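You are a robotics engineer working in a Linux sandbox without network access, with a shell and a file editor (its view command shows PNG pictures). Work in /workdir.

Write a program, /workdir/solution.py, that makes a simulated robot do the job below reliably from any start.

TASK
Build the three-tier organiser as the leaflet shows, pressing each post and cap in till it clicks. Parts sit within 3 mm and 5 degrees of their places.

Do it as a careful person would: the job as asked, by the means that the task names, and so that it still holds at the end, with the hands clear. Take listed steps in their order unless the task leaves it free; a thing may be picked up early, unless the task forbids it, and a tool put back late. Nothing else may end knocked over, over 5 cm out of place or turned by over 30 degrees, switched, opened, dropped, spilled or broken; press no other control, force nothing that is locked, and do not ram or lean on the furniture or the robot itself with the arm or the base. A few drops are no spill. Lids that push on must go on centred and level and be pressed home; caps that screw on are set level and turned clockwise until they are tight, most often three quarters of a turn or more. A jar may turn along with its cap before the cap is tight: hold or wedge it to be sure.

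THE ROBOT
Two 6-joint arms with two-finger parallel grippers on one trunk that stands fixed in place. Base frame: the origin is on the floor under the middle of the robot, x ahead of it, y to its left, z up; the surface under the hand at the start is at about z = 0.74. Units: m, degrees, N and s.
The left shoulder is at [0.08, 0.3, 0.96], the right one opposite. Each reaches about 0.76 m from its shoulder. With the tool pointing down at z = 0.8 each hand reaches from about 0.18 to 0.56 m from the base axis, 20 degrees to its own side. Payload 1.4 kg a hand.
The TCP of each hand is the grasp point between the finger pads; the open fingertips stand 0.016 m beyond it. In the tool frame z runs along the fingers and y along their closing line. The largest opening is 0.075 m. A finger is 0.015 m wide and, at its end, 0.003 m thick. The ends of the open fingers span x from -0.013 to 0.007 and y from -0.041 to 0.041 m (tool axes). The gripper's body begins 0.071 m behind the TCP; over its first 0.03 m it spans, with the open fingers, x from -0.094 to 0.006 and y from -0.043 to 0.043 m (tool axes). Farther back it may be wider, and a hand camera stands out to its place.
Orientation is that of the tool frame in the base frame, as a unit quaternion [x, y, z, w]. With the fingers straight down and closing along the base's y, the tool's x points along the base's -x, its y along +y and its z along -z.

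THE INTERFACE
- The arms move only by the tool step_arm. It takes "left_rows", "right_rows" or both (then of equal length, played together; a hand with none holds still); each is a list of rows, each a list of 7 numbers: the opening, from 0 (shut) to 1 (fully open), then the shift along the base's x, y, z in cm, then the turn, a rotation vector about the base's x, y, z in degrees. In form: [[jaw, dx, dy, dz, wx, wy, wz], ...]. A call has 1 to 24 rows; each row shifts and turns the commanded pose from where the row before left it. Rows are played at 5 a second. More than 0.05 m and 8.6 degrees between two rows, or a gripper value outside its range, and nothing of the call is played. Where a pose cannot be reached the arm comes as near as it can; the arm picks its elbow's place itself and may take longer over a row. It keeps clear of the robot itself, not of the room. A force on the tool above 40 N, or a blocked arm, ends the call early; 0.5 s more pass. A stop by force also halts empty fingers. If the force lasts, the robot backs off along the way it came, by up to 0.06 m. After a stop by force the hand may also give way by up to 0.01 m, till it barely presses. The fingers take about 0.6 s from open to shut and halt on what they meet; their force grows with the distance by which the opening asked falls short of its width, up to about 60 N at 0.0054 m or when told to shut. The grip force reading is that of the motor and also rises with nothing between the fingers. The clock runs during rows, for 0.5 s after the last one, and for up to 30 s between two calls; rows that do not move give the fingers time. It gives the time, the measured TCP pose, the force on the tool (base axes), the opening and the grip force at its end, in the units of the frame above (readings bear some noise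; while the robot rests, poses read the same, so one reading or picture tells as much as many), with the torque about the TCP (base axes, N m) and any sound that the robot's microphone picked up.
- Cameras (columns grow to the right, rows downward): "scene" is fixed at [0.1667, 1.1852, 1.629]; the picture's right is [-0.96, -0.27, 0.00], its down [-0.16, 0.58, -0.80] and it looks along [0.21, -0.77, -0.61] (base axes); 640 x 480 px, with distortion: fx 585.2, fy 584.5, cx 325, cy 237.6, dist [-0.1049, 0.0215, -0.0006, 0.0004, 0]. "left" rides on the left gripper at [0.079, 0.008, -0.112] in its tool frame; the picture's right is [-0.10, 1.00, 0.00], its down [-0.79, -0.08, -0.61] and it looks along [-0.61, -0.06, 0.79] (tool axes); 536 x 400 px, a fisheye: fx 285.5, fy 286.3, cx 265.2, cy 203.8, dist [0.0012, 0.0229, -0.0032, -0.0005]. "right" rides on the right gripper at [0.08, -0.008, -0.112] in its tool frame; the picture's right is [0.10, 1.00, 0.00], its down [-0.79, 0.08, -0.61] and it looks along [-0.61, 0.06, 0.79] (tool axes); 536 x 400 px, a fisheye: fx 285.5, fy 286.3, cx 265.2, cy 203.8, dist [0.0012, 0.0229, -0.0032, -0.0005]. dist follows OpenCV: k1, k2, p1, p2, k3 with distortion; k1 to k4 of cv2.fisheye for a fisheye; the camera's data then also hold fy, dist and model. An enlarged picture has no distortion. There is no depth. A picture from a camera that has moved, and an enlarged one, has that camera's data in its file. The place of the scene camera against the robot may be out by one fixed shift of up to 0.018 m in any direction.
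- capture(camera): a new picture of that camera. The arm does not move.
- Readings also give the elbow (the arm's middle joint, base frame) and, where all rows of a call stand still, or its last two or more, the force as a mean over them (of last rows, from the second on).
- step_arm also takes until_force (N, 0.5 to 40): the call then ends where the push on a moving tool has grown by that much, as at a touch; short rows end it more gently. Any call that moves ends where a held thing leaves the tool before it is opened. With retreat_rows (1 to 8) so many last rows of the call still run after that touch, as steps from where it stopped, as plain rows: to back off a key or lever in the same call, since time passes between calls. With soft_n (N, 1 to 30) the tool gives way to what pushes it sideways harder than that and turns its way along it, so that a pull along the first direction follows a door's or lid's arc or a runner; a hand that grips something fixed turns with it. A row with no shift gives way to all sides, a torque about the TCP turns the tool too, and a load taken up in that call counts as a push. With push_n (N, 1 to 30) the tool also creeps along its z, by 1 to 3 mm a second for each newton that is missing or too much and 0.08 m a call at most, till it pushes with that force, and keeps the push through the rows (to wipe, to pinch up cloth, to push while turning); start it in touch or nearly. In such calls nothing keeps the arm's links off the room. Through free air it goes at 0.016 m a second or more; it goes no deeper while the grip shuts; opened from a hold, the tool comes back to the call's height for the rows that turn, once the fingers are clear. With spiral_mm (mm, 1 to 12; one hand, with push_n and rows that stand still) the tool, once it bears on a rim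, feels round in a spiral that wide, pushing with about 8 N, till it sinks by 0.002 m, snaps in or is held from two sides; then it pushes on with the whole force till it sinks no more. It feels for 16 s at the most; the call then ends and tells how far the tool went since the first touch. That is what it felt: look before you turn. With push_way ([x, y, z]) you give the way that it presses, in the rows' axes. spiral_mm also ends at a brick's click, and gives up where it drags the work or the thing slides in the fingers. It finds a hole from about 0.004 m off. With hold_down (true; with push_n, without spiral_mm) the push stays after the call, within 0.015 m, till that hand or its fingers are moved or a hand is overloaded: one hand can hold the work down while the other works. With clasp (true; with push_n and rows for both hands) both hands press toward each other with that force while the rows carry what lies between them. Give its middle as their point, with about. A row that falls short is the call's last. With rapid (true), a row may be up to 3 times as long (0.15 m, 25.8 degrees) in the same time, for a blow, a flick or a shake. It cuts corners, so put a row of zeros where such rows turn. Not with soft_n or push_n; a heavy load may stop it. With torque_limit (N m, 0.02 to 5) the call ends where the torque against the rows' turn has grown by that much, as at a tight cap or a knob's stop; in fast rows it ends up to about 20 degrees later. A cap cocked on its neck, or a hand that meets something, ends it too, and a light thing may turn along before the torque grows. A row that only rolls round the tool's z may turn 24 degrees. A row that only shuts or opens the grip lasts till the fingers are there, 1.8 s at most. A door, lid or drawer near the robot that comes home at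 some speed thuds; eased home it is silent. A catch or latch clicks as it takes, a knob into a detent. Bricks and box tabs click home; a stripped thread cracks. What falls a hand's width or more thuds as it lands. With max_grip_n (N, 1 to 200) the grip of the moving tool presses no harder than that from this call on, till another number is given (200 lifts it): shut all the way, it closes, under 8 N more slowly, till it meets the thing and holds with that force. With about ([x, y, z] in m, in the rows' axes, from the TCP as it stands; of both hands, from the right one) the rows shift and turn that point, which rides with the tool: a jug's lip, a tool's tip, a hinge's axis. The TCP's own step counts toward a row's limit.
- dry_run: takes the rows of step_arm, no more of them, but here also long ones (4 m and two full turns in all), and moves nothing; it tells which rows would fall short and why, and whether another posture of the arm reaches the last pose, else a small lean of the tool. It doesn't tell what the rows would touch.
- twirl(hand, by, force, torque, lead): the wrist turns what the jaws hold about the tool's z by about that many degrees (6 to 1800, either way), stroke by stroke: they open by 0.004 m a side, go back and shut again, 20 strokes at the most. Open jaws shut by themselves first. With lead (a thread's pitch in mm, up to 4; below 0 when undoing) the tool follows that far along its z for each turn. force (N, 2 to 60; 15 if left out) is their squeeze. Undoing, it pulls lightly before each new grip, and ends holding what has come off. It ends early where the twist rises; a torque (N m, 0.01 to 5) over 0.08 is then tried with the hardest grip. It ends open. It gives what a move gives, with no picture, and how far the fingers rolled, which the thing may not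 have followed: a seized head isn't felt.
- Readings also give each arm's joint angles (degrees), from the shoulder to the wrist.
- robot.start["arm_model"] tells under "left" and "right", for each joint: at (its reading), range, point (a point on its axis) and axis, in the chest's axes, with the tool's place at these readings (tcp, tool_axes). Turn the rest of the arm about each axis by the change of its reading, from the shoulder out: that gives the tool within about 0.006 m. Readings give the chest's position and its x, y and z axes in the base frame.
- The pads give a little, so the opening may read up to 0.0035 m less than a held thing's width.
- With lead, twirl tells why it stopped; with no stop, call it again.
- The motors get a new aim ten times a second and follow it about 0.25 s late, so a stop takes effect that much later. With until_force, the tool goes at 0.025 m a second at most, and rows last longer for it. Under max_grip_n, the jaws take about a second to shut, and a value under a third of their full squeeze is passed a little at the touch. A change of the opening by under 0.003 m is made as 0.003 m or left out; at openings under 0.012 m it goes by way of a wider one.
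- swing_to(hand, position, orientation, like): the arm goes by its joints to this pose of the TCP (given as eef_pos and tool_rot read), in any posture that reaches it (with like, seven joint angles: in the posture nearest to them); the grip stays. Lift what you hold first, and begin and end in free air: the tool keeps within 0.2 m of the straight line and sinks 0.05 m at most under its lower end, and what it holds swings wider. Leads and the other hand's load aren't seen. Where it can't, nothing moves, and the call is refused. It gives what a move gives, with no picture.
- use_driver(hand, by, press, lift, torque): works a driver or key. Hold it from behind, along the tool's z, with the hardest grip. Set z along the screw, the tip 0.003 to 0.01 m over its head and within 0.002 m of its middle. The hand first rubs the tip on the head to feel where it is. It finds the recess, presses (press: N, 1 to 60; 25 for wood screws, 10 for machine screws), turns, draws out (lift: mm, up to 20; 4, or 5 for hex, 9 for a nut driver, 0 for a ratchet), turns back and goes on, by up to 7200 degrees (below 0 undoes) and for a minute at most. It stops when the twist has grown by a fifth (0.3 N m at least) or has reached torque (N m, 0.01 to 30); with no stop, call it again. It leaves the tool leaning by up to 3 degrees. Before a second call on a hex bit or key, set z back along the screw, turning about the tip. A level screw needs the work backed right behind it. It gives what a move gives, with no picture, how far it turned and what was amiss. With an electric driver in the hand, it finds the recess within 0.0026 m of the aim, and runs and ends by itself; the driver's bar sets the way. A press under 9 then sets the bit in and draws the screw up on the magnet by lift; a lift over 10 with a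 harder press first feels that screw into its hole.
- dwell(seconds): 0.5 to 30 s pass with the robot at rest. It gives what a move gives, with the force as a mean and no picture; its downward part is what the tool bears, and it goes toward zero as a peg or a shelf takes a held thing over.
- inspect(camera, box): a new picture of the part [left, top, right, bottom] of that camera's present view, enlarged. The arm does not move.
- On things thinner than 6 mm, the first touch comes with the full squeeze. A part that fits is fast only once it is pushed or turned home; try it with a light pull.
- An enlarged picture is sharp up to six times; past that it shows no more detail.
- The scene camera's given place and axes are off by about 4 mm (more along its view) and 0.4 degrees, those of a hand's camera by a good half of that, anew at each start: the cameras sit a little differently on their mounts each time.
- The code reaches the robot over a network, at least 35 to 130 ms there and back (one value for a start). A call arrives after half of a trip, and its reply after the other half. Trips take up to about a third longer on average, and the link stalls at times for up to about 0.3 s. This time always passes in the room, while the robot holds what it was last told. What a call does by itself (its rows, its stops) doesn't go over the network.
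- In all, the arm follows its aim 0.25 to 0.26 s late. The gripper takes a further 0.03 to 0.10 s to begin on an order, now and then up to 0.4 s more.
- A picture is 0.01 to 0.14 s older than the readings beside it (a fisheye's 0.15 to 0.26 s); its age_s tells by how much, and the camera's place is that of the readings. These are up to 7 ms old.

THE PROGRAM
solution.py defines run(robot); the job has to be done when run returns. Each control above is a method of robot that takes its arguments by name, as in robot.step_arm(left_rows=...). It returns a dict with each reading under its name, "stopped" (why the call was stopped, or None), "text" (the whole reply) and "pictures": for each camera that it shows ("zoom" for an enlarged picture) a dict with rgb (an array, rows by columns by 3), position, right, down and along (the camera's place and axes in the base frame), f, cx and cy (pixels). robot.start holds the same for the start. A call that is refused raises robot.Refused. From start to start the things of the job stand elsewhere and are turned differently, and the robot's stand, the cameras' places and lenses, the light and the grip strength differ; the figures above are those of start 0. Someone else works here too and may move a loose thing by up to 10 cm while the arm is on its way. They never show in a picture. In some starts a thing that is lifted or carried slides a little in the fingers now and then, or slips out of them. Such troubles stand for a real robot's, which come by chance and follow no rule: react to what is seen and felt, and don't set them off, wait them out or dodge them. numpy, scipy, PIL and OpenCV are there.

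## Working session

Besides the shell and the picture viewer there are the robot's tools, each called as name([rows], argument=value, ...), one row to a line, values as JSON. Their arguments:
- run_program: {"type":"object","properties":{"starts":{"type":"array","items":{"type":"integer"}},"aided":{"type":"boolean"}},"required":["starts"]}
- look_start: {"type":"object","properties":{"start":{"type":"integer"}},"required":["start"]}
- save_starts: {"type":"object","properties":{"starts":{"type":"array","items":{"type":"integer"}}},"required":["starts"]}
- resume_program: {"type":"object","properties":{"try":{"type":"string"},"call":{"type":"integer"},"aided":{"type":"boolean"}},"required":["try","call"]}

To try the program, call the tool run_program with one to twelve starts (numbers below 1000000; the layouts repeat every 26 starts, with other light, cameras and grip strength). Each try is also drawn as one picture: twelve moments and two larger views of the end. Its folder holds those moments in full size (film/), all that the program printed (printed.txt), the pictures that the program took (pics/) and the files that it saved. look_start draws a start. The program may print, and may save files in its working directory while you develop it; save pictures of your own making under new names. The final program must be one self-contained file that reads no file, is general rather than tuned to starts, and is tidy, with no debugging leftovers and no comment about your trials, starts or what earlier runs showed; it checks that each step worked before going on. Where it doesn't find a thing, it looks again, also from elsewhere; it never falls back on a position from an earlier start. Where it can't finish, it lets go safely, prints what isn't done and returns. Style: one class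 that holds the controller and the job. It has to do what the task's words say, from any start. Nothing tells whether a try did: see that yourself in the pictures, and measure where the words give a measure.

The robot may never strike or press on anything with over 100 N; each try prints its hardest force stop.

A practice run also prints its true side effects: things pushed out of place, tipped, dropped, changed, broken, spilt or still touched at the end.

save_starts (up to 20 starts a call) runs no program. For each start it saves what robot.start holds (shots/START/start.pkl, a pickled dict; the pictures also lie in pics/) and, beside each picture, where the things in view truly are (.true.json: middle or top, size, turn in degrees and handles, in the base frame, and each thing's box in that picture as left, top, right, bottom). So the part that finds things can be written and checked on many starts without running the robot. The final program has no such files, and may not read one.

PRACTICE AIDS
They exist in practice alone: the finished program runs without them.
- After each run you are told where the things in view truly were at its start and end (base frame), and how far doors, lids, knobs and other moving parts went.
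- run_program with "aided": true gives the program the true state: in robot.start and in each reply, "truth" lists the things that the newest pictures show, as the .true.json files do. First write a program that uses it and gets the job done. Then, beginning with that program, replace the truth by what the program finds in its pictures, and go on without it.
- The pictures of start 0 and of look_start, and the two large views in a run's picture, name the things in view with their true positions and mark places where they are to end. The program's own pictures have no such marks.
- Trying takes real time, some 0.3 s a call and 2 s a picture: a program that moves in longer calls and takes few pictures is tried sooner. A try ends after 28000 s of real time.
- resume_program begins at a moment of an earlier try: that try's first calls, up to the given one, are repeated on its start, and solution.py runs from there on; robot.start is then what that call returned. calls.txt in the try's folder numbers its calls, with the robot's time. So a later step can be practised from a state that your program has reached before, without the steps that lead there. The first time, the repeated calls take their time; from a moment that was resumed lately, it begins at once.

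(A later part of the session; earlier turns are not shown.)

```bash
cd /workdir && cat src/ee_grasps.py src/f_control.py src/h_move.py
```

```text
# ---------------------------------------------------------------- ways to take a part

class Grasp:
    """A pose of the tool in a part's frame; only a firm grasp is good enough to build with."""

    def __init__(self, pose, width, opening, cost, firm=True):
        self.pose, self.width, self.opening, self.cost, self.firm = pose, width, opening, cost, firm


class Move:
    """One hand takes a part by a grasp and sets it down; pick and place are the tool's poses."""

    def __init__(self, hand, part, grasp, pick, place, cost, building=False):
        self.hand, self.part, self.grasp, self.pick, self.place = hand, part, grasp, pick, place
        self.cost, self.building = cost, building


def leaning(lean, point, way, bite):
    """The tool over a point, leaning in the x-z plane, with its fingertips that far past the point along a way."""
    rotation = spin(Y, 180 + lean)
    tips = np.array([[0.007, 0, FINGERTIP], [-0.005, 0, FINGERTIP]]) @ rotation.T
    depth = ((tips @ way).max() - bite) / (rotation[:, 2] @ way)
    return frame(rotation, np.asarray(point) - depth * rotation[:, 2])


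POST_BITES = ((0.011, 0.034, 0.0), (0.007, 0.034, 0.3), (0.007, 0.027, 0.8), (0.005, 0.027, 1.5),
              (0.003, 0.027, 3.0), (0.004, 0.023, 4.0))


def post_grasps(kind):
    """With a positive lean the post's top points to the camera's side, where its collar is clear of the fingers."""
    below_collar = POST_LENGTH[kind] - TOP_PEG - COLLAR
    grasps = []
    for lean in (35, 42, 48, 54, 60, 68, 78, 90, 105, 120, 130, -52, -60, -68, -78, -90, -105, -120, -128):
        across = -np.sign(lean) * X
        heights = [below_collar - 0.016 if 0 < lean < 80 else PEG + 0.022]
        heights += [PEG + 0.009, below_collar - 0.009] if abs(lean) in (90, 68, 105) else []
        for height, (bite, opening, extra) in itertools.product(heights, POST_BITES):
            cost = extra + min(((abs(lean) - 52) / 15) ** 2, 1.3) + (lean < 0) + 0.5 * (height != heights[0])
            grasps.append(Grasp(leaning(lean, height * Z, across, bite), 2 * BODY_RADIUS, opening, cost,
                                bite > 0.006 and abs(lean) < 70 and height == heights[0]))
    return grasps


def cap_grasps():
    grasps = []
    middle = (CAP_PEG + 0.006) * Z
    for lean in (0, 12, 24, 34, 42, 50, 58, 90, 132, 137, 150, 180, -12, -24, -34, -44, -54, -90, -145, -150):
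        steep = abs(abs(lean) - 90) > 42
        way = -Z * np.sign(90 - abs(lean)) if steep else -np.sign(lean) * X
        pose = leaning(lean, middle, way, 0.005 if abs(lean) < 48 else 0.007)
        grasps += [Grasp(pose, 2 * KNOB_RADIUS, opening, (lean / 40) ** 2 / 2 + extra, abs(lean) < 60)
                   for opening, extra in ((0.038, 0.0), (0.029, 1.5))]
    return grasps


def tray_grasps():
    """Grasps of a wall, one finger inside the tray; and of a socket from outside, to fetch a tray from afar."""
    grasps = []
    for yaw, wall, spots in ((0, WALLS[1] * Y, (0, 0.02, 0.04, 0.058)), (90, WALLS[0] * X, (0, 0.012, 0.025))):
        for spot in {*spots, *(-s for s in spots)}:
            for flip in (0, 180):
                for lean in (0, 12, 24, 34, 42, 50, -12, -24):
                    floor = FLOOR + (0.006 if abs(lean) < 30 else 0.009)
                    pose = leaning(lean, [spot, 0, WALL_HEIGHT - 0.006], -Z, WALL_HEIGHT - 0.006 - floor)
                    cost = (lean / 35) ** 2 + abs(spot) * 15 + (0.4 if yaw else 0.0)
                    grasps.append(Grasp(frame(spin(Z, yaw + flip), wall) @ pose, WALL, 0.022, cost))
    for socket, inward in zip(SOCKETS[:2], (-135, -45)):
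        for swing, lean in itertools.product((0, -12, 12), (-41, -46, -51)):
            pose = frame(spin(Z, inward + swing), socket) @ leaning(lean, 0.017 * Z, X, 0.005 if swing else 0.0065)
            grasps.append(Grasp(pose, 2 * KNOB_RADIUS, 0.036, 2.5 + abs(swing) / 15, False))
    return grasps


GRASPS = {"cap": cap_grasps(), **{kind: post_grasps(kind) for kind in POST_LENGTH},
          **dict.fromkeys(TRAYS, tray_grasps())}


def symmetries(kind):
    """The turns about its axis that leave a part as it was."""
    angles = np.radians([0, 180] if kind in TRAYS else np.arange(0, 360, 9))
    return frames(spins(Z, angles), np.zeros(3))


def outlooks(kind, tools, middle):
    """For tool poses that hold a part on its seat, those from which the camera sees the seat past the part."""
    closing = tools[:, :3, 1]
    inward = unit(((middle - tools[:, :3, 3]) * closing).sum(1)[:, None] * closing * [1, 1, 0])
    return frames(tools[:, :3, :3], tools[:, :3, 3] + 0.039 * Z + (0.07 * inward if kind in TRAYS else 0.0))


def strain(q):
    """How awkward postures are; those at the joints' limits are ruled out."""
    room = joint_room(q)
    cost = (np.maximum(12 - room, 0) / 8) ** 2 + ((q[:, 4] - 90) / 70) ** 2 + (q[:, 5] / 200) ** 2
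    return np.where(room > 1, cost + (np.maximum(60 - q[:, 2], 0) / 35) ** 2, np.inf)


# ---------------------------------------------------------------- the controller and the job

TIER = {kind: TRAY_HEIGHT + length - PEG - TOP_PEG for kind, length in POST_LENGTH.items()}
SEAT_HEIGHT = {"long": TRAY_HEIGHT - PEG, "green": TIER["long"], "short": TIER["long"] + TRAY_HEIGHT - PEG,
               "blue": TIER["long"] + TIER["short"], "cap": TIER["long"] + TIER["short"] + TRAY_HEIGHT - CAP_PEG}
RESOLUTION = np.array([0.03, 0.04, 0.04, 0.08, 0.08, 0.15])
PRESSES = (9.0, 13.0, 17.0, 21.0, 25.0, 29.0, 33.0)
HOVER, SITE_MARGIN, TRAY_RANGE = 0.05, 0.055, 0.63
PARKED = np.array([-45.0, 0.0, 100.0, 78.0, 90.0, -60.0])
OUTLOOKS = np.array([[0, 0, 100, 55, 90, 0], [10, 35, 50, 65, 90, -75], [25, 30, 55, 65, 90, 60],
                     [45, 10, 90, 60, 90, 10], [50, 10, 90, 80, 80, 70], [0, -5, 108, 74, 90, 20],
                     [-25, 25, 70, 60, 90, 40], [-30, 5, 100, 65, 90, -20], PARKED], float)
SPOTS = np.array([(x, y, TABLE) for x in np.arange(0.2, 0.84, 0.03) for y in np.arange(-0.72, 0.721, 0.03)])
SLIDES = [(0 * X, 0)] + [(0.006 * way, 0) for way in (X, -X, Z, -Z)] + [(0 * X, degrees) for degrees in (-12, 12)]
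AIMS = (0 * X, 0 * X, 0.002 * X, -0.002 * X, 0.002 * Y, -0.002 * Y)
TIPPED = frame(None, CAP_LENGTH * Z) @ frame(spin(Y, 12), -0.0005 * X) @ frame(None, -CAP_LENGTH * Z)
PATIENCE = 14


class Friction:
    """The leads (degrees) at which an arm's joints begin to move: a middle that drifts with the posture,
    and half a band to either side. A small Kalman filter for each joint keeps track of both."""

    NOISE = np.array([0.09, 0.22, 0.28, 0.25, 0.16, 0.16])

    def __init__(self):
        self.state = np.column_stack([np.zeros(6), DEAD_BAND])
        self.covariance = np.array([np.diag([0.4 ** 2, (0.25 * band) ** 2]) for band in DEAD_BAND])

    def lead(self, way):
        return self.state[:, 0] + way * self.state[:, 1]

    def learn(self, way, moved, lag):
        travel = min(np.abs(moved) @ JOINT_LEVERS, 0.2)
        self.covariance += self.NOISE[:, None, None] ** 2 * np.diag([0.04 + 5 * travel, 0.005 + 0.3 * travel])
        way = np.where((way == 0) & (np.abs(moved) > 0.12), np.sign(moved), way)
        slid = moved * way > 0.05
        surprise = lag + way * ~slid * self.NOISE / 2 - self.lead(way)
        for j in np.nonzero(slid | (surprise * way > 0))[0]:
            slope = np.array([1.0, way[j]])
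            shared = self.covariance[j] @ slope
            gain = shared / (slope @ shared + self.NOISE[j] ** 2)
            self.state[j] += gain * surprise[j]
            self.covariance[j] -= np.outer(gain, shared)
        self.state[:, 1] = np.clip(self.state[:, 1], 0.4 * DEAD_BAND, 2 * DEAD_BAND)


class Trouble(Exception):
    """A step did not work."""


class Organiser:
    """Drives both arms and builds the organiser."""

    def __init__(self, robot):
        self.robot = robot
        self.reading = dict(robot.start)
        self.command = {hand: self.read_pose(hand) for hand in HANDS}
        self.opening = {hand: self.reading[hand + "_opening"] for hand in HANDS}
        self.friction = {hand: Friction() for hand in HANDS}
        self.play = {hand: np.zeros(6) for hand in HANDS}
        self.lens = {hand: View(self.picture(hand)) for hand in HANDS}
        self.calibration = Calibration({hand: inverse(self.command[hand]) @ self.lens[hand].pose for hand in HANDS})
        self.sightings = {hand: 0 for hand in HANDS}
        self.things, self.held = [], {hand: None for hand in HANDS}
        self.base, self.crown, self.site, self.built = None, SHAPES["cream"], None, []
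        self.white, self.bare = np.zeros(Chart.SIZE), np.zeros(Chart.SIZE)
        self.clutter = np.ones(Chart.SIZE)
        self.ground, self.last_seen = [], []
        self.grip = {hand: None for hand in HANDS}
        self.clicks = 0
        self.random = np.random.default_rng(0)

    # ------------------------------------------------------------ readings

    def read_pose(self, hand):
        return frame(Rotation.from_quat(self.reading[hand + "_tool_rot"]).as_matrix(),
                     self.reading[hand + "_eef_pos"])

    def read_joints(self, hand):
        """The motors' angles, refined by the more finely given tool position."""
        q = np.delete(self.reading[hand + "_joint angles"], 2)
        place, slope = arm_slope(hand, q)
        return q + slope[:3].T @ np.linalg.solve(slope[:3] @ slope[:3].T + 0.005 ** 2 * np.eye(3),
                                                 self.reading[hand + "_eef_pos"] - place)

    def joints(self, hand):
        """The links' angles, which trail the motors' by the gears' play."""
        return self.read_joints(hand) - self.play[hand]

    def lag(self, hand):
        """How far each joint's command is ahead of its motor."""
        return arm_solve(hand, self.command[hand])[0] - self.read_joints(hand)

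    def tool(self, hand):
        return self.calibration.tools(hand, self.joints(hand))[0]

    def camera(self, hand):
        return self.calibration.camera(hand, self.joints(hand))

    # ------------------------------------------------------------ motion

    def call(self, control, **arguments):
        try:
            return getattr(self.robot, control)(**arguments)
        except self.robot.Refused as refusal:
            raise Trouble(f"{control} was refused: {refusal}") from refusal

    def play_rows(self, hand, rows):
        before = self.read_joints(hand)
        reply = self.call("step_arm", **{hand + "_rows": rows})
        self.reading.update(reply)
        self.clicks += reply["text"].count("snap") + reply["text"].count("click")
        self.play[hand] = np.clip(self.play[hand] + self.read_joints(hand) - before, -PLAY, PLAY)
        remark(self)
        return reply["stopped"]

    def send(self, hand, rows):
        """Plays rows. After a call that is cut short, the command is taken to be where the arm comes to rest."""
        for first in range(0, len(rows), 24):
            stopped = self.play_rows(hand, rows[first:first + 24])
            if stopped:
                self.play_rows(hand, [[rows[0][0], 0, 0, 0, 0, 0, 0]] * 2)
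                self.command[hand], self.friction[hand] = self.read_pose(hand), Friction()
                raise Trouble(f"the {hand} arm stopped: {stopped}")

    def drive(self, hand, path, rest=0):
        """Commands a list of joint vectors, one row each."""
        jaw = float(np.clip(self.opening[hand] / FULL_OPENING, 0, 1))
        rows, here = [], self.command[hand]
        for pose in arm_chain(hand, np.clip(path, LOW - [0, 0, 10, 0, 0, 0], HIGH))[0]:
            distance, angle = apart(here, pose)
            count = int(max(distance / 0.048, angle / 8.4)) + 1
            step = np.r_[(pose[:3, 3] - here[:3, 3]) * 100, np.degrees(turn_of(pose[:3, :3] @ here[:3, :3].T))]
            rows += [[jaw, *(step / count).tolist()]] * count
            here = pose
        self.command[hand] = here
        self.send(hand, rows + [[jaw, 0, 0, 0, 0, 0, 0]] * rest)

    def follow(self, hand, path, touching=False, rest=0):
        """Takes the links through joint vectors, with each command leading by the joint's friction."""
        friction, motors = self.friction[hand], self.read_joints(hand)
        here, way, commands = self.joints(hand), np.zeros(6), []
        for q in np.reshape(path, (-1, 6)):
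            moving = np.abs(q - here) > RESOLUTION
            here, way = np.where(moving, q, here), np.where(moving, np.sign(q - here), way)
            commands.append(here + friction.lead(way) + np.where(way == 0, self.play[hand], way * PLAY))
        self.drive(hand, commands, rest)
        if not touching:
            friction.learn(way, self.read_joints(hand) - motors, self.lag(hand))

    def line(self, hand, goal, step):
        """Joint vectors that take the tool straight to a goal."""
        start = self.tool(hand)
        distance, angle = apart(start, goal)
        count = int(max(distance / step, angle / 4.0)) + 1
        path = self.calibration.solve(hand, np.array([blend(start, goal, (i + 1) / count) for i in range(count)]))
        if joint_room(path).min() < -6:
            raise Trouble(f"the {hand} arm cannot follow that line")
        return path

    def glide(self, hand, goal, step=0.008, touching=False):
        self.follow(hand, self.line(hand, goal, step), touching, rest=1)

    def nudge(self, hand, goal, point, touching=False):
        """A small step that brings a point riding with the tool to its goal. Each joint that moves adds
        some error, so joints stay still where the others can do their work."""
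        q = self.joints(hand)
        _, slope = arm_slope(hand, q, point)
        weighted = slope / np.array([0.0006, 0.0006, 0.0016, 0.012, 0.012, 0.02])[:, None]
        wanted = weighted @ (self.line(hand, goal, 1.0)[-1] - q)
        scatter = (weighted ** 2).sum(0) * (0.6 * Friction.NOISE) ** 2
        options = []
        for moving in itertools.product((False, True), repeat=6):
            columns = weighted * moving
            step = np.linalg.solve(columns.T @ columns + 0.05 * np.eye(6), columns.T @ wanted)
            options.append((((columns @ step - wanted) ** 2).sum() + scatter @ moving + 1e3 * (not any(moving)), step))
        self.follow(hand, q + min(options, key=lambda option: option[0])[1], touching, rest=1)

    def creep(self, hand, goal, step, point=(0.0, 0.0, 0.0)):
        """Moves the tool up or down to a goal, correcting it after every step."""
        height = (apply(self.tool(hand), point) - apply(goal, point))[2]
        for left in np.linspace(height, 0, int(abs(height) / step) + 2)[1:]:
            self.nudge(hand, shifted(goal, left * Z), point)

    def settle(self, hand, goal, point=(0.0, 0.0, 0.0), across=0.001, along=0.002, tries=7):
        """Corrects the tool until a point that rides with it is at its goal; returns how far it is off."""
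        for attempt in range(tries + 1):
            tool = self.tool(hand)
            miss = apply(tool, point) - apply(goal, point)
            near = np.linalg.norm(miss[:2]) < across * (1 + 0.1 * attempt) and abs(miss[2]) < along
            if attempt == tries or near and apart(tool, goal)[1] < 1.5:
                return miss
            if np.linalg.norm(miss) > 0.01:
                self.glide(hand, goal)
            else:
                self.nudge(hand, goal, point)

    def lean_on(self, hand, anchor, force, point):
        """Makes a point of the tool, which rests on something at some joint angles, press with a force."""
        start, goal = arm_solve(hand, self.command[hand])[0], anchor + wind_up(hand, anchor, force, point)[0]
        count = int(np.abs(goal - start) @ JOINT_LEVERS / 0.015) + 1
        self.drive(hand, np.linspace(start, goal, count + 1)[1:], rest=1)

    def set_opening(self, hand, opening):
        self.opening[hand] = opening
        self.send(hand, [[opening / FULL_OPENING, 0, 0, 0, 0, 0, 0]] * 3)
        return self.reading[hand + "_opening"]

    # ------------------------------------------------------------ keeping clear

    def arm_balls(self, hand, path, opening, load=None):
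        """Centres (n, m, 3) and radii of balls that fill the forearm, the gripper and its load."""
        balls = gripper_balls(hand, round(opening, 3)).copy()
        balls[:, 3] += 0.035 * np.linalg.norm(balls[:, :3] - FINGERTIP * Z, axis=1)
        if load:
            part = part_balls(load.kind)
            balls = np.vstack([balls, np.column_stack([apply(load.pose, part[:, :3]), part[:, 3]])])
        tools = self.calibration.tools(hand, path)
        centres = balls[:, :3] @ tools[:, :3, :3].transpose(0, 2, 1) + tools[:, None, :3, 3]
        elbow, wrist, hub, outward = self.calibration.links(hand, path)
        arm = [(elbow + share * (wrist - elbow), 0.05) for share in (0.4, 0.6, 0.8, 1.0)]
        arm += [(hub + 0.052 * outward, 0.042), (hub + 0.075 * outward, 0.042),
                ((hub + wrist) / 2 + 0.04 * outward, 0.045)]
        return (np.concatenate([centres, np.stack([centre for centre, _ in arm], 1)], 1),
                np.r_[balls[:, 3], [radius for _, radius in arm]])

    def room(self, centres, radii, apart_from=(), horizon=0.04):
        """How far each ball is from the nearest thing on the table, up to a horizon."""
        gaps = np.where(centres[:, 2] < TABLE + 0.3, self.clutter[Chart.cells(centres)], 1.0) - radii
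        for thing in self.things:
            if thing not in apart_from:
                local = apply(inverse(thing.pose), centres)
                low, high = thing.shape.bounds()
                near = np.maximum(low - local, local - high).max(1) < radii + horizon
                gaps[near] = np.minimum(gaps[near], thing.shape.gap(local[near]) - radii[near])
        return np.minimum(gaps, horizon)

    def clearance(self, hand, path, opening, load=None, apart_from=(), other_arm=False):
        """The least distance between the arm and the room for each joint vector."""
        centres, radii = self.arm_balls(hand, np.reshape(path, (-1, 6)), opening, load)
        count, radii = len(centres), np.tile(radii, len(centres))
        centres = centres.reshape(-1, 3)
        gaps = np.minimum(self.room(centres, radii, apart_from), centres[:, 2] - radii - TABLE)
        near = centres[:, 0] < 0.28
        gaps[near] = np.minimum(gaps[near], CHEST.gap(centres[near]) - radii[near])
        if other_arm:
            other = OTHER[hand]
            theirs, sizes = self.arm_balls(other, self.joints(other)[None], self.opening[other], self.held[other])
            gaps = np.minimum(gaps, cKDTree(theirs[0]).query(centres, distance_upper_bound=0.2)[0] - radii - 0.055)
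        return gaps.reshape(count, -1).min(1)

    def route(self, hand, goal):
        """Joint vectors from where the arm is to a goal, arching over what is in the way."""
        start = self.joints(hand)
        ends = self.clearance(hand, [start, goal], self.opening[hand], self.held[hand], other_arm=True)
        detours = [np.array([0, -back, fold, 0, 0, 0.0]) for back, fold in
                   ((0, 0), (5, 0), (10, 0), (16, 0), (16, 10), (24, 0), (28, 18), (35, 5), (0, -14), (10, -20))]
        detours += list(self.random.normal([0, -15, 0, 0, 0, 0], [18, 12, 14, 18, 18, 10], (60, 6)))
        best, best_spare = None, -1.0
        for detour in detours:
            share = 0.5 - 0.5 * np.cos(np.linspace(0, math.pi, 120))[:, None]
            path = start + share * (goal - start) + np.sin(math.pi * share) ** 0.7 * detour
            path = np.clip(path, np.minimum(LOW, np.minimum(start, goal)), np.maximum(HIGH, np.maximum(start, goal)))
            way = np.r_[0, np.cumsum(np.abs(np.diff(path, axis=0)) @ JOINT_LEVERS)]
            marks = np.linspace(0, way[-1], int(way[-1] / 0.02) + 3)
            path = np.column_stack([np.interp(marks, way, column) for column in path.T])
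            need = np.minimum(0.025, np.minimum(ends[0] + 0.1 * marks, ends[1] + 0.1 * marks[::-1]) - 0.003)
            gaps = self.clearance(hand, path, self.opening[hand], self.held[hand], other_arm=True)
            spare = np.where(gaps > np.minimum(need, 0.008), gaps - need, -1.0).min()
            if spare > best_spare:
                best, best_spare = path, spare
            if spare >= 0:
                break
        if best is None:
            raise Trouble(f"the {hand} arm has no free way")
        stride = 2 if self.held[hand] else 3
        keep = sorted({*range(2, len(best) - 2, stride), 1, len(best) - 2, len(best) - 1})
        return best[keep]

    def travel(self, hand, goal):
        if np.abs(goal - self.joints(hand)).max() > 1.0:
            self.follow(hand, self.route(hand, goal), rest=1)

    def approach(self, hand, pose):
        goal = self.calibration.solve(hand, pose[None])[0]
        if joint_room(goal) < -6:
            raise Trouble(f"the {hand} arm cannot reach there")
        self.travel(hand, goal)

    def park(self, hand):
        self.travel(hand, PARKED)
```

```bash
cd /workdir && cat src/g_see.py
```

```text
    # ------------------------------------------------------------ seeing

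    def picture(self, name):
        return self.reading["pictures"][name]

    def capture(self, hand):
        self.reading["pictures"] = self.call("capture", camera=hand)["pictures"]
        view = View(self.picture(hand))
        rows, columns = np.mgrid[:view.height, :view.width]
        view.usable[np.hypot(columns - view.centre[0], rows - view.centre[1]) > 1.08 * view.focal[0]] = 0
        self.lens[hand] = view
        return view

    def zoom(self, hand, points, margin=0.008):
        """An enlarged picture of points in the base frame; None if the camera cannot see there."""
        lens = self.lens[hand]
        points = apply(inverse(self.camera(hand)), np.reshape(points, (-1, 3)))
        pixels = lens.project(points)
        pad = lens.focal[0] * margin / np.linalg.norm(points, axis=1).min()
        size = np.array([lens.width, lens.height])
        low, high = np.clip(pixels.min(0) - pad, 0, size), np.clip(pixels.max(0) + pad, 0, size)
        if (high - low).min() < 8:
            return None
        grow = np.maximum(70 - (high - low), 0) / 2
        box = np.r_[np.maximum(low - grow, 0), np.minimum(high + grow, size)]
        self.reading["pictures"] = self.call("inspect", camera=hand, box=[int(v) for v in box])["pictures"]
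        return View(self.picture("zoom"))

    def in_the_way(self, hand, *apart_from):
        """Shapes that can hide something, with their poses in the hand's camera."""
        into = inverse(self.camera(hand))
        in_camera = inverse(self.calibration.camera_in_tool(hand))
        others = [(gripper_shape(self.reading[hand + "_opening"]), in_camera)]
        if self.held[hand] and self.held[hand] not in apart_from:
            others.append((self.held[hand].shape, in_camera @ self.held[hand].pose))
        return others + [(thing.shape, into @ thing.pose) for thing in self.things if thing not in apart_from]

    def find_fingers(self, hand):
        """Measures where the camera sits against the fingers."""
        opening = self.reading[hand + "_opening"]
        view = self.zoom(hand, apply(self.tool(hand), [[0.007, side * (opening / 2 + 0.02), z]
                                                       for side in (-1, 1) for z in (FINGERTIP, -0.035)]))
        shape, mount = gripper_shape(opening), self.calibration.mounts[hand]
        shape.boxes = shape.boxes[:0]
        fit = Fit(view, shape, inverse(mount), spread(0.003, 0.2), 0.008, -np.ones(3))
        if fit.score > 0.5:
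            self.calibration.finger_shift[hand] = (mount @ fit.pose)[:3, 3]
        return fit.score > 0.5

    def colours(self, hand, view):
        """Colour maps of a picture; the gripper and what it holds are marked as unusable."""
        for shape, pose in self.in_the_way(hand, *self.things):
            view.usable[silhouette(view, shape, pose, 0.003)] = 0
        chart = Chart(view, self.camera(hand), TABLE)
        points = Chart.points(TABLE)
        likely = chart.seen & (np.abs(points[..., 0] - 0.5) < 0.2) & (np.abs(points[..., 1]) < 0.6)
        likely = likely if likely.sum() > min(300, 0.3 * chart.seen.sum()) else chart.seen
        if likely.sum() < 50:
            return None
        table = np.zeros(view.usable.shape, bool)
        table[tuple(np.round(chart.pixels[likely]).astype(int).T[::-1])] = True
        red = np.log((view.rgb[..., 0] + 8) / (view.rgb[..., 1] + 8))
        warm = np.percentile(red[table], 75)
        return colour_maps(view, table & (np.abs(red - warm) < 0.05))

    def all(self, kind):
        return [thing for thing in self.things if thing.kind == kind]

    def thing(self, kind):
        return next(iter(self.all(kind)), None)

    def top_tray(self):
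        return [part.kind for part in [self.base] + self.built if part.kind in TRAYS][-1]

    def forget(self, thing):
        self.things.remove(thing)
        self.last_seen.append(thing.middle)

    def locate(self, hand, thing, seen):
        """Takes a thing's pose from what a hand's camera sees, and keeps the sighting for better calibrations."""
        thing.sighting = hand, self.joints(hand), seen
        thing.pose = self.camera(hand) @ seen
        return thing

    def add(self, thing):
        self.things.append(thing)
        half = np.array(FOOTPRINT[thing.kind]) / 2 if thing.kind not in LENGTH else np.zeros(2)
        self.ground += [(thing.middle + thing.pose[:3, :2] @ (half * [i, j]))[:2] for i in (-1, 1) for j in (-1, 1)]
        return thing

    def shown_share(self, hand, view, thing, twin=None):
        """How much of a thing's edges the picture can show."""
        pose = inverse(self.camera(hand)) @ thing.pose
        shown = view.outline(thing.shape, pose, self.in_the_way(hand, thing, twin))[4].sum()
        return shown / thing.shape.edges(inverse(pose)[:3, 3])[3].sum()

    def sight_tray(self, hand, view, tray, reach):
        """Fits a tray that rests on the table and lets the calibration learn from it; tells whether it was found."""
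        camera, q = self.camera(hand), self.joints(hand)
        start = inverse(camera) @ tray.pose
        distance = np.linalg.norm(start[:3, 3])
        if distance > TRAY_RANGE:
            return False
        tilt = 0.6 if self.sightings[hand] > 3 else 3.0
        fit = fit_tray(view, tray.kind, start, resting_prior(tray.pose, 0.015, 6, 0.004 * tilt, tilt), reach,
                       self.in_the_way(hand, tray), self.crown if tray is self.base and self.built else None)
        note("sight", tray.kind, round(fit.score, 2), round(fit.count), (self.camera(hand) @ fit.pose - tray.pose)[:3, 3] * 1000)
        found = camera @ fit.pose
        if fit.score < np.interp(distance, [0.35, 0.5], [0.48, 0.57]) or fit.count < 90:
            return False
        if angle_between(found[:3, 2], Z) > 3 * tilt + 1:
            return False
        if not self.calibration.observe(hand, q, tray.kind, fit):
            self.calibration.place_tray(tray.kind, found)
            if not self.calibration.observe(hand, q, tray.kind, fit):
                if fit.score < 0.65 or fit.count < 250:
                    return False
                note("REMARK recalibrating", hand)
                self.calibration.loosen_arm(hand, 0.5)
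                if not self.calibration.observe(hand, q, tray.kind, fit):
                    return False
        self.sightings[hand] += 1
        tray.pose, tray.doubtful = self.camera(hand) @ fit.pose, False
        return True

    def look_for_trays(self, hand, view, maps):
        for kind in TRAYS:
            if any(part.kind == kind for part in self.built) or any(t and t.kind == kind for t in self.held.values()):
                continue
            known = self.thing(kind)
            if known:
                known.pose = self.calibration.tray(kind)
                if self.shown_share(hand, view, known) < 0.4 or self.sight_tray(hand, view, known, 0.01):
                    continue
            top = self.top_tray() if known is self.base and self.built else kind
            chart = Chart(view, self.camera(hand), TABLE + 0.015 + SEAT_HEIGHT.get(top, 0.0) * (top != kind))
            for _, x, y, yaw in chart.matches(chart.draw(maps[top]), kind, 0.3, 2, 0.07):
                tray = known or Thing(kind, None)
                before, tray.pose = tray.pose, tray_on_table(kind, x, y, yaw)
                if known:
                    tray.pose = tray_on_table(kind, x, y, yaw_of(before) + wrap(yaw - yaw_of(before), 180))
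                else:
                    self.calibration.place_tray(kind, tray.pose)
                if self.sight_tray(hand, view, tray, 0.014):
                    if not known:
                        self.add(tray)
                    break
                tray.pose = before

    def look_for_holders(self, hand, view, maps):
        """The holes give a holder's place up to their pitch; its ends settle the rest."""
        camera = self.camera(hand)
        chart = Chart(view, camera, TABLE + 0.018)
        layer = chart.draw(np.maximum(maps["holder"], 0.6 * (1 - maps["bare"])))
        posts = cv2.morphologyEx(np.uint8(maps["cream"] > 0.5), cv2.MORPH_OPEN, np.ones((5, 5)))
        clear = view.without(cv2.dilate(posts, np.ones((3, 3))))
        patch = np.array([(x, y, 0) for x in (0.008, 0.014, 0.02) for y in (-0.018, -0.012, 0.012, 0.018)])

        def ends(pose):
            return sum(side * (2 * layer - chart.seen)[Chart.cells(apply(pose, end * (0.14 * X - side * patch)))].mean()
                       for end in (-1, 1) for side in (-1, 1))

        for _, x, y, yaw in chart.matches(layer, "holder", 0.3, 3, 0.13):
            holder = Thing("holder", resting_pose("holder", "upright", x, y, yaw))
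            known = next((t for t in self.all("holder") if np.linalg.norm(t.middle - holder.middle) < 0.16), None)
            if self.shown_share(hand, view, holder, known) < 0.5 or self.coverage(hand, view, maps["holder"], holder,
                                                                                 known)[0] < 0.15:
                continue

            def fitted(pose, reach):
                return Fit(clear, holder.shape, inverse(camera) @ pose, resting_prior(pose, 0.02, 6, 0.003), reach,
                           TINTS["holder"], self.in_the_way(hand, known))

            fit = max((fitted(holder.pose @ frame(None, slide * X), 0.012) for slide in (0, -0.016, 0.016)),
                      key=lambda f: f.score)
            pose = max((camera @ fit.pose @ frame(None, i * HOLDER_PITCH * X) for i in range(-2, 3)), key=ends)
            fit = fitted(pose, 0.005)
            holder.pose = camera @ fit.pose
            bare, share = self.coverage(hand, view, maps["bare"], holder, known)
            if fit.score > 0.45 and fit.count > 45 and ends(pose) > 1.0 and bare < 0.15 and share > 0.5:
                self.locate(hand, known or self.add(holder), fit.pose)

    def coverage(self, hand, view, layer, thing, twin=None):
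        """Mean of a colour map over what the picture shows of a thing, and the share that it shows."""
        into = inverse(self.camera(hand))
        mask = silhouette(view, thing.shape, into @ thing.pose)
        middle = view.project(apply(into, thing.middle))
        if len(rows) < 12 or not view.shows(middle, 8)[0]:
            return 0.0, 0.0
        pick = self.random.choice(len(rows), min(len(rows), 200), replace=False)
        rows, columns = rows[pick], columns[pick]
        points = view.rays(np.column_stack([columns, rows])) * (np.linalg.norm(apply(into, thing.middle)) - 0.012)
        shown = view.usable[rows, columns] > 0
        for shape, pose in self.in_the_way(hand, thing, twin):
            shown &= ~shape.hides(inverse(pose)[:3, 3], apply(inverse(pose), points), 0.002)
        return (float(layer[rows[shown], columns[shown]].mean()) if shown.any() else 0.0), float(shown.mean())

    def look_for_standing_posts(self, hand, view, maps):
        camera = self.camera(hand)
        for holder in self.all("holder"):
            for hole in sorted(apply(holder.pose, HOLDER_HOLES), key=lambda p: np.linalg.norm(p - camera[:3, 3])):
                if any(t.kind in POST_LENGTH and np.linalg.norm(t.pose[:2, 3] - hole[:2]) < 0.02 for t in self.things):
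                    continue
                post = Thing("long", frame(None, hole - PEG * Z))
                cream, share = self.coverage(hand, view, maps["cream"], post)
                if cream > 0.6 and share > 0.6:
                    fit = Fit(view, post.shape, inverse(camera) @ post.pose, spread([0.003, 0.003, 0.002], 1.5),
                              0.005, TINTS["cream"], self.in_the_way(hand))
                    if fit.score > 0.45:
                        self.add(self.locate(hand, post, fit.pose))

    def identify(self, hand, view, guesses):
        """The small part, among guessed ones, that fits an enlarged picture best."""
        camera, others = self.camera(hand), self.in_the_way(hand)
        maps = self.colours(hand, view)
        best, best_score = None, 0.0
        for guess in guesses if maps else ():
            fit = fit_part(view, guess.shape, inverse(camera) @ guess.pose,
                           resting_prior(guess.pose, 0.01, 12, 0.001), 0.012, others, 1)
            self.locate(hand, guess, fit.pose)
            cream, share = self.coverage(hand, view, maps["cream"], guess)
            score = fit.score if cream > 0.4 and share > 0.6 and fit.count > 20 else 0.0
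            if score > best_score:
                best, best_score = guess, score
        return best if best_score > 0.5 else None

    def look_for_loose_parts(self, hand, view, maps):
        camera = self.camera(hand)
        cream = maps["cream"].copy()
        for thing in self.things:
            if thing.kind in LENGTH or thing.kind == "cream":
                cream[silhouette(view, thing.shape, inverse(camera) @ thing.pose, 0.004)] = 0
        chart = Chart(view, camera, TABLE + 0.012)
        layer = chart.draw(cream)
        for kind in ("short", "cap"):
            for _, x, y, yaw in chart.matches(layer, kind, 0.55, 6, 0.02 if kind == "cap" else 0.028):
                cell = Chart.cells(np.array([x, y]))
                if layer[cell] < 0.3 or self.clutter[cell] < 0 or math.hypot(*(camera[:2, 3] - [x, y])) > 0.36:
                    continue
                guesses = likenesses(kind, x, y, yaw)
                close = self.zoom(hand, apply(guesses[0].pose, [0 * Z, LENGTH[guesses[0].kind] * Z]), 0.028)
                part = close and self.identify(hand, close, guesses)
                if part and all(np.linalg.norm(t.middle - part.middle) > 0.015 for t in self.things):
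                    self.add(part)
                    layer *= 1 - chart.draw(silhouette(view, part.shape, inverse(camera) @ part.pose, 0.005))

    def look(self, hand):
        """Updates the picture of the table from where the hand is."""
        view = self.capture(hand)
        maps = self.colours(hand, view)
        if not maps:
            return
        self.look_for_trays(hand, view, maps)
        if self.sightings[hand] < 2:
            return
        for thing in [t for t in self.things if t is not self.base]:
            if thing.kind in TRAYS:
                thing.pose = self.calibration.tray(thing.kind)
            elif thing.sighting:
                thing.pose = self.calibration.camera(*thing.sighting[:2]) @ thing.sighting[2]
            bare, share = self.coverage(hand, view, maps["bare"], thing)
            if bare > 0.75 and share > 0.7:
                note("gone", thing.kind, thing.middle)
                self.forget(thing)
        self.look_for_holders(hand, view, maps)
        self.look_for_standing_posts(hand, view, maps)
        self.look_for_loose_parts(hand, view, maps)
        chart = Chart(view, self.camera(hand), TABLE)
        self.white += chart.draw(maps["white"])
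        self.bare += chart.draw(np.maximum(maps["bare"], maps["cream"] * (1 - maps["white"])))
        for tray in (thing for thing in self.things if thing.kind in TRAYS):
            self.white *= site_gap(tray.pose, Chart.points(TABLE).reshape(-1, 3)).reshape(Chart.SIZE) > 0.012
        blocked = np.uint8((self.white > 0.5 + 2 * self.bare) & (Chart.points(TABLE)[..., 0] > 0.58))
        blocked = cv2.morphologyEx(cv2.morphologyEx(blocked, cv2.MORPH_OPEN, np.ones((3, 3))),
                                   cv2.MORPH_CLOSE, np.ones((15, 15)))
        self.clutter = Chart.CELL * (cv2.distanceTransform(1 - blocked, cv2.DIST_L2, 3)
                                     - cv2.distanceTransform(blocked, cv2.DIST_L2, 3))

    def survey(self):
        """Looks over the whole table with each hand in turn."""
        for hand in HANDS[::-1]:
            self.park(OTHER[hand])
            self.set_opening(hand, 0.02)
            for outlook in OUTLOOKS:
                self.travel(hand, outlook)
                self.look(hand)

    def missing(self):
        """The kinds of part of which fewer are known than are still needed."""
        needed = {kind: (1 if kind in TRAYS else 4) - sum(part.kind == kind for part in self.built) for kind in NAMES}
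        return [kind for kind in NAMES if sum(not thing.doubtful for thing in self.all(kind)) < needed[kind]]

    def best_outlook(self, hand, interest):
        """A posture from which the hand's camera sees much that is of interest: worth, joints, spots seen."""
        q = self.random.uniform([-50, -15, 45, 0, 55, -100], [65, 50, 125, 0, 125, 100], (300, 6))
        q[:, 3] = 180 - q[:, 1] - q[:, 2] - self.random.uniform(-35, 30, len(q))
        height = self.calibration.tools(hand, q)[:, 2, 3] - TABLE
        q = q[(joint_room(q) > 3) & (height > 0.1) & (height < 0.3)]
        options, lens = [(0.0, None, None)], self.lens[hand]
        for posture in q[self.clearance(hand, q, 0.02) > 0.035]:
            camera = self.calibration.camera(hand, posture)
            points, eye = apply(inverse(camera), SPOTS), camera[:3, 3]
            seen = lens.shows(lens.project(points), 25) & (points[:, 2] > 0.05)
            seen &= np.linalg.norm(SPOTS[:, :2] - eye[:2], axis=1) < min(0.3, 1.1 * (eye[2] - TABLE))
            for shape, pose in [(gripper_shape(0.02), self.calibration.tools(hand, posture)[0])] + [
                    (tray.shape, tray.pose) for tray in self.all("cream") if not tray.doubtful]:
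                seen[seen] = ~shape.hides(apply(inverse(pose), eye), apply(inverse(pose), SPOTS[seen]), 0.004)
            options.append((interest @ seen, posture, seen))
        return max(options, key=lambda option: option[0])

    def search(self, looks):
        """Looks from new places, first near where things were last seen, until nothing is missing."""
        interest = np.where(np.abs(SPOTS[:, 0] - 0.47) < 0.25, 0.05, 0.015)
        for place in self.last_seen:
            interest = interest + np.exp(-(np.linalg.norm((SPOTS - place)[:, :2], axis=1) / 0.12) ** 2)
        for _ in range(looks):
            if not self.missing():
                break
            (_, posture, seen), hand = max(((self.best_outlook(hand, interest), hand) for hand in HANDS),
                                           key=lambda option: option[0][0])
            note("search", self.missing(), hand, posture)
            if posture is not None:
                interest = interest * np.where(seen, 0.25, 1.0)
                self.park(OTHER[hand])
                self.set_opening(hand, 0.02)
                self.travel(hand, posture)
                self.look(hand)
        self.last_seen = self.last_seen if self.missing() else []
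```

```bash
cd /workdir && cat src/i_plan.py src/j_handle.py
```

```text
    # ------------------------------------------------------------ planning

    def reaches(self, hand, kind, poses, building=False):
        """For each grasp, the tool's poses at a part in any of some poses, and what each would cost."""
        grasps = np.array([grasp.pose for grasp in GRASPS[kind]])
        turned = (np.array(poses)[:, None] @ symmetries(kind)).reshape(-1, 4, 4)
        tools = turned[None] @ grasps[:, None]
        flat = tools.reshape(-1, 4, 4)
        cost = np.full(len(flat), np.inf)
        halves = np.repeat([grasp.opening / 2 + 0.003 for grasp in GRASPS[kind]], len(turned))
        lowest = (flat[:, 2, 3] - np.abs(flat[:, 2, 1]) * halves
                  + (flat[:, 2, [0, 2]] @ np.array(GRIPPER_OUTLINE).T).min(1))
        fit = (flat[:, 2, 2] < -0.3) & (lowest > TABLE - 0.001)
        q = self.calibration.solve(hand, flat[fit])
        above = outlooks(kind, flat[fit], poses[0][:3, 3]) if building else frame(None, HOVER * Z) @ flat[fit]
        cost[fit] = np.maximum(strain(q), strain(self.calibration.solve(hand, above)))
        if building and kind in LENGTH:
            cost[fit] += np.maximum(-joint_room(q + wind_up(hand, q, -PRESSES[-2] * Z)), 0)
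        return tools, cost.reshape(tools.shape[:2])

    def free_reach(self, hand, part, grasp, tools, costs, limit):
        """The cheapest of some tool poses that the gripper can come down to and shut at, with its cost."""
        best, best_cost = None, limit
        for index in np.argsort(costs):
            if costs[index] >= best_cost:
                break
            path = self.calibration.solve(hand, np.array([shifted(tools[index], h * Z) for h in (0, 0.02, 0.045)]))
            centres, radii = self.arm_balls(hand, path, grasp.opening)
            centres, radii = centres.reshape(-1, 3), np.tile(radii, 3)
            shut, sizes = self.arm_balls(hand, path[:1], 0.0)
            own = part.shape.gap(apply(grasp.pose @ inverse(tools[index]), centres)) - radii
            gap = min(self.room(centres, radii, (part,), 0.01).min(), self.room(shut[0], sizes, (part,), 0.01).min(),
                      own.min() + 0.003, self.clearance(hand, path, grasp.opening, None, self.things).min() + 0.002)
            cost = costs[index] + (max(0.007 - gap, 0) / 0.004) ** 2
            if gap > 0.001 and cost < best_cost:
                best, best_cost = tools[index], cost
        return best, best_cost

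    def plan(self, part, targets, building, limit=np.inf):
        """The best way to bring a part to one of some poses without setting it down; None if there is none."""
        best = None
        for hand in HANDS:
            picks, pick_costs = self.reaches(hand, part.kind, [part.pose])
            if np.isinf(pick_costs).all():
                continue
            places, place_costs = self.reaches(hand, part.kind, targets, building)
            own = np.array([g.cost if g.firm or not building else np.inf for g in GRASPS[part.kind]])
            for failed_hand, failed in part.setbacks:
                own = own + [1.5 * (hand == failed_hand) * (apart(g.pose, failed.pose)[1] < 8) + 0.3
                             for g in GRASPS[part.kind]]
            bounds = own + pick_costs.min(1) + place_costs.min(1)
            for i in np.argsort(bounds):
                if bounds[i] >= limit:
                    break
                grasp, spare = GRASPS[part.kind][i], limit - own[i]
                pick, cost = self.free_reach(hand, part, grasp, picks[i], pick_costs[i], spare - place_costs[i].min())
                if pick is not None:
                    place, more = self.free_reach(hand, part, grasp, places[i], place_costs[i], spare - cost)
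                    if place is not None:
                        limit = own[i] + cost + more
                        best = Move(hand, part, grasp, pick, place, limit, building)
        return best

    def on_table(self, points, margin):
        """Whether points lie within the part of the table that things were found on."""
        hull = cv2.convexHull(np.float32(self.ground))
        return all(cv2.pointPolygonTest(hull, (float(p[0]), float(p[1])), True) > margin for p in points)

    def spacing(self, kind, pose, apart_from, horizon):
        """How far a part in some pose would be from the nearest other thing."""
        balls = part_balls(kind)
        return self.room(apply(pose, balls[:, :3]), balls[:, 3], apart_from, horizon).min()

    def free_spots(self, part, count):
        """Resting poses for a part on free stretches of the table, each with a cost for crowding."""
        spots = []
        for _ in range(12 * count):
            x, y, yaw = self.random.uniform([0.24, -0.62, 0], [0.66, 0.62, 360])
            attitude = self.random.choice([part.attitude, "upright", "lying"]) if part.kind == "cap" else "lying"
            pose = resting_pose(part.kind, attitude, x, y, yaw)
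            if part.attitude == "inverted" and attitude != "inverted":
                pose = resting_pose(part.kind, "lying", x, y, yaw) @ TIPPED
            points = apply(pose, part_balls(part.kind)[:, :3])
            if not self.on_table(points[:4] if part.kind in TRAYS else points[:2], 0.004 if part.kind in TRAYS else 0.02):
                continue
            gap = self.spacing(part.kind, pose, (part,), 0.05)
            if gap > 0.018 and site_gap(self.site, points).min() > SITE_MARGIN + 0.015:
                spots.append((pose, (0.05 - gap) * 30))
                if len(spots) == count:
                    break
        return spots

    def seats(self, kind):
        """Poses, in the cream tray's frame, that still wait for a part of this kind."""
        seats = [frame(None, spot + SEAT_HEIGHT[kind] * Z) for spot in ([0 * Z] if kind in TRAYS else SOCKETS)]
        return [seat for seat in seats if all(apart(seat, part.pose)[0] > 0.005 for part in self.built)]

    def targets(self, part):
        return [self.site] if part is self.base else [self.site @ seat for seat in self.seats(part.kind)]

    @contextlib.contextmanager
    def foreseeing(self, part, pose=None, peers=False):
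        """Within this, a part has been laid down in some pose, and the organiser is built up to it."""
        things, start = self.things, part.pose
        if part is not self.base:
            tower, order = Thing("cream", self.site), list(SEAT_HEIGHT)
            tower.shape, below = self.base.shape, order[:order.index(part.kind)]
            for kind in below + [part.kind] * peers:
                for seat in self.seats(kind):
                    tower.shape = tower.shape.joined(SHAPES[kind], seat[:3, 3])
            self.things = [tower] + [t for t in things if t is not self.base and t.kind not in below]
        if pose is not None:
            part.pose = pose
            part.come_to_rest()
        try:
            yield
        finally:
            self.things, part.pose = things, start

    def plan_by_stages(self, part, limit=np.inf):
        """The first of two moves that bring a part to its place by way of the table."""
        best = None
        for pose, crowding in self.free_spots(part, 90):
            first = self.plan(part, [pose], False, limit - crowding - 1.0)
            if first:
                with self.foreseeing(part, pose):
                    second = self.plan(part, self.targets(part), part is not self.base, limit - crowding - first.cost)
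                if second:
                    best, limit = first, first.cost + second.cost + crowding
        if best:
            best.cost = limit
        return best

    def plan_rescue(self):
        """A move that fetches a part which the growing organiser would cut off."""
        for part in self.things:
            if part.kind in SEAT_HEIGHT and not part.vetted:
                part.vetted = True
                now = self.plan(part, [part.pose], False)
                with self.foreseeing(part, peers=True):
                    later = now and self.plan(part, [part.pose], False, now.cost + 4.0)
                move = now and not later and (self.plan_by_stages(part) or self.plan_aside(part))
                if move:
                    return move
        return None

    def plan_aside(self, part):
        """A move that puts a part on a free spot, best where it is easy to take again."""
        best, limit = None, np.inf
        for pose, crowding in self.free_spots(part, 60):
            awkward = crowding + 12 * min(np.linalg.norm(pose[:2, 3] - [0.42, 0.25 * side]) for side in (-1, 1))
            move = self.plan(part, [pose], False, limit - awkward)
            if move:
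                best, limit = move, move.cost + awkward
        return best

    def plan_release(self, hand):
        """A move that puts what a hand holds on a free spot."""
        part, grasp = self.held[hand], self.grip[hand]
        index, best, limit = GRASPS[part.kind].index(grasp), None, np.inf
        for pose, crowding in self.free_spots(part, 80):
            far = crowding + 4 * np.linalg.norm(pose[:2, 3] - [0.42, 0.25 * SIDE[hand]])
            tools, costs = self.reaches(hand, part.kind, [pose])
            place, cost = self.free_reach(hand, part, grasp, tools[index], costs[index], limit - far)
            if place is not None:
                best, limit = Move(hand, part, grasp, None, place, cost), cost + far
        return best

    def in_the_site(self, site):
        return [thing for thing in self.things if thing.kind in LENGTH and not self.in_holder(thing)
                and site_gap(site, apply(thing.pose, part_balls(thing.kind)[:, :3])).min() < SITE_MARGIN]

    def in_holder(self, post):
        return any(np.linalg.norm(apply(holder.pose, HOLDER_HOLES)[:, :2] - post.pose[:2, 3], axis=1).min() < 0.012
                   for holder in self.things if holder.kind == "holder") and post.attitude == "upright"

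    def choose_site(self):
        """Where to build: both arms must reach all four sockets, and little should be in the way."""
        fixed = [thing for thing in self.things if thing is self.base or thing.kind in LENGTH]
        sites = [self.base.pose] + [tray_on_table("cream", x, y, yaw) for x in np.arange(0.33, 0.55, 0.012)
                                    for y in np.arange(-0.12, 0.121, 0.015) for yaw in range(0, 180, 15)]
        rated = []
        for site in sites:
            sockets = apply(site, SOCKETS)
            far = np.array([np.linalg.norm((sockets - arm_base(hand))[:, :2], axis=1).max() for hand in HANDS])
            rated.append((((np.maximum(far - 0.5, 0) / 0.035) ** 2).sum() + (site is not self.base.pose) * 1.0, site))
        best, limit = self.base.pose, np.inf
        for cost, site in sorted(rated, key=lambda pair: pair[0]):
            if cost >= limit:
                break
            if site is not self.base.pose:
                if not self.on_table(apply(site, SOCKETS), 0.0):
                    continue
                gap = self.spacing("cream", site, fixed, 0.04)
                cost += ((0.04 - gap) / 0.02) ** 2 if gap > 0.012 else np.inf
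            cost += 1.2 * len(self.in_the_site(site))
            if cost < limit:
                best, limit = site, cost
        return best

    # ------------------------------------------------------------ taking and setting down

    def close_look(self, hand, shape, pose, margin):
        low, high = shape.bounds()
        return self.zoom(hand, apply(pose, np.stack(np.meshgrid(*zip(low, high)), -1).reshape(-1, 3)), margin)

    def relocate(self, hand, part, reach):
        """Measures a loose part anew from where the hand is, and tries whether it lies the other way round."""
        if part.kind in TRAYS:
            return self.sight_tray(hand, self.capture(hand), part, reach)
        view, camera = self.close_look(hand, part.shape, part.pose, reach + 0.004), self.camera(hand)
        if view is None:
            return False
        guesses = [part.pose]
        if reach > 0.007 and not self.in_holder(part):
            guesses.append(part.pose @ frame(spin(Y, 180), LENGTH[part.kind] * Z))
        fits = [fit_part(view, part.shape, inverse(camera) @ guess, resting_prior(guess, reach, 10, 0.0015, 1.5),
                         reach, self.in_the_way(hand, part)) for guess in guesses]
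        fit = fits[-1] if fits[-1].score > fits[0].score + 0.08 else fits[0]
        note("relocate", part.kind, [round(f.score, 2) for f in fits], round(fit.count), ((camera @ fit.pose) - part.pose)[:3, 3] * 1000)
        if fit.score < 0.48 or fit.count < 18:
            return False
        self.locate(hand, part, fit.pose)
        return True

    def confirm(self, hand, part, reach):
        """Makes sure that a loose part is where it is thought to be; if not, it has to be searched for."""
        if not self.relocate(hand, part, reach):
            if part is self.base:
                self.doubt_base()
            else:
                self.forget(part)
            raise Trouble(f"the {NAMES[part.kind]} is not where it was")

    def doubt_base(self):
        self.base.doubtful = True
        self.last_seen.append(self.base.middle)

    def holds(self, hand):
        return self.reading[hand + "_opening"] > 0.45 * self.grip[hand].width

    def inspect_load(self, hand, reach=0.006):
        """Measures how the held part sits in the fingers; tells whether it could be made out."""
        part, mount = self.held[hand], self.calibration.camera_in_tool(hand)
        if not self.holds(hand):
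            raise Trouble(f"the {NAMES[part.kind]} has left the fingers")
        view = self.close_look(hand, part.shape, self.tool(hand) @ part.pose, reach + 0.004)
        others, best = self.in_the_way(hand, part), None
        for shift, degrees in SLIDES:
            guess = frame(spin(Y, degrees), shift) @ part.pose
            prior = held_prior(guess, [0.004, 0.001, 0.004], [1.5, 6.0, 1.5])
            fit = (fit_tray(view, part.kind, inverse(mount) @ guess, prior, reach, others) if part.kind in TRAYS
                   else fit_part(view, part.shape, inverse(mount) @ guess, prior, reach, others))
            best = fit if best is None or fit.score > best.score + 0.03 else best
            if best.score > 0.55:
                break
        note("load", part.kind, round(best.score, 2), round(best.count), (mount @ best.pose @ inverse(part.pose))[:3, 3] * 1000, np.degrees(turn_of(mount @ best.pose @ inverse(part.pose))))
        if best.score > 0.4:
            part.pose = mount @ best.pose
        return best.score > 0.4

    def pick(self, move):
        hand, part, grasp = move.hand, move.part, move.grasp
        self.park(OTHER[hand])
        self.set_opening(hand, grasp.opening)
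        relative = inverse(part.pose) @ move.pick
        self.approach(hand, shifted(move.pick, HOVER * Z))
        for height, reach in ((0.038, 0.014), (0.024, 0.005)):
            self.confirm(hand, part, reach)
            goal = part.pose @ relative
            distance, angle = apart(goal, move.pick)
            if distance > 0.02 or angle > 12:
                raise Trouble(f"the {NAMES[part.kind]} has moved")
            self.settle(hand, shifted(goal, height * Z), across=0.0016, along=0.004)
        self.creep(hand, shifted(goal, 0.005 * Z), 0.012)
        for _ in range(3):
            self.nudge(hand, goal, np.zeros(3), touching=True)
            miss = (self.tool(hand) - goal)[:3, 3]
            if miss[2] < 0.0015:
                break
        note("settled", miss * 1000)
        if miss[2] > 0.006 or abs(miss @ goal[:3, 1]) > 0.006:
            raise Trouble(f"the fingers did not get round the {NAMES[part.kind]}")
        seat = inverse(self.tool(hand)) @ part.pose
        width = self.set_opening(hand, 0.0)
        note("width", width, self.reading[hand + "_gripper_force"])
        if not 0.45 * grasp.width < width < grasp.width + 0.003:
            self.set_opening(hand, grasp.opening)
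            raise Trouble(f"the fingers did not shut on the {NAMES[part.kind]}")
        self.things.remove(part)
        self.held[hand], self.grip[hand] = part, grasp
        slip = apply(seat, relative[:3, 3]) * [1, 0, 1]
        part.pose = shifted(inverse(grasp.pose), slip)
        self.glide(hand, shifted(self.tool(hand), HOVER * Z))
        self.inspect_load(hand)

    def release(self, hand):
        part = self.held[hand]
        part.pose = self.tool(hand) @ part.pose
        self.held[hand] = None
        self.set_opening(hand, self.grip[hand].opening)
        return part

    def withdraw(self, hand):
        self.nudge(hand, shifted(self.tool(hand), 0.008 * Z), np.zeros(3), touching=True)
        self.glide(hand, shifted(self.tool(hand), (HOVER - 0.008) * Z))

    def lay_down(self, move):
        hand, part, target = move.hand, move.part, move.place @ inverse(move.grasp.pose)
        self.approach(hand, shifted(target @ inverse(part.pose), 0.04 * Z))
        self.inspect_load(hand)
        goal = target @ inverse(part.pose)
        self.settle(hand, shifted(goal, 0.012 * Z), across=0.003, along=0.003)
        self.glide(hand, shifted(goal, -0.002 * Z), 0.004, touching=True)
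        for _ in range(2):
            if (self.tool(hand) - goal)[2, 3] > 0.001:
                self.nudge(hand, shifted(goal, -0.002 * Z), np.zeros(3), touching=True)
        self.release(hand)
        part.pose, part.setbacks, part.sighting = target, [], None
        part.come_to_rest()
        self.things.append(part)
        if part.kind in TRAYS:
            self.calibration.place_tray(part.kind, target)
        self.withdraw(hand)
        self.confirm(hand, part, 0.01)
```

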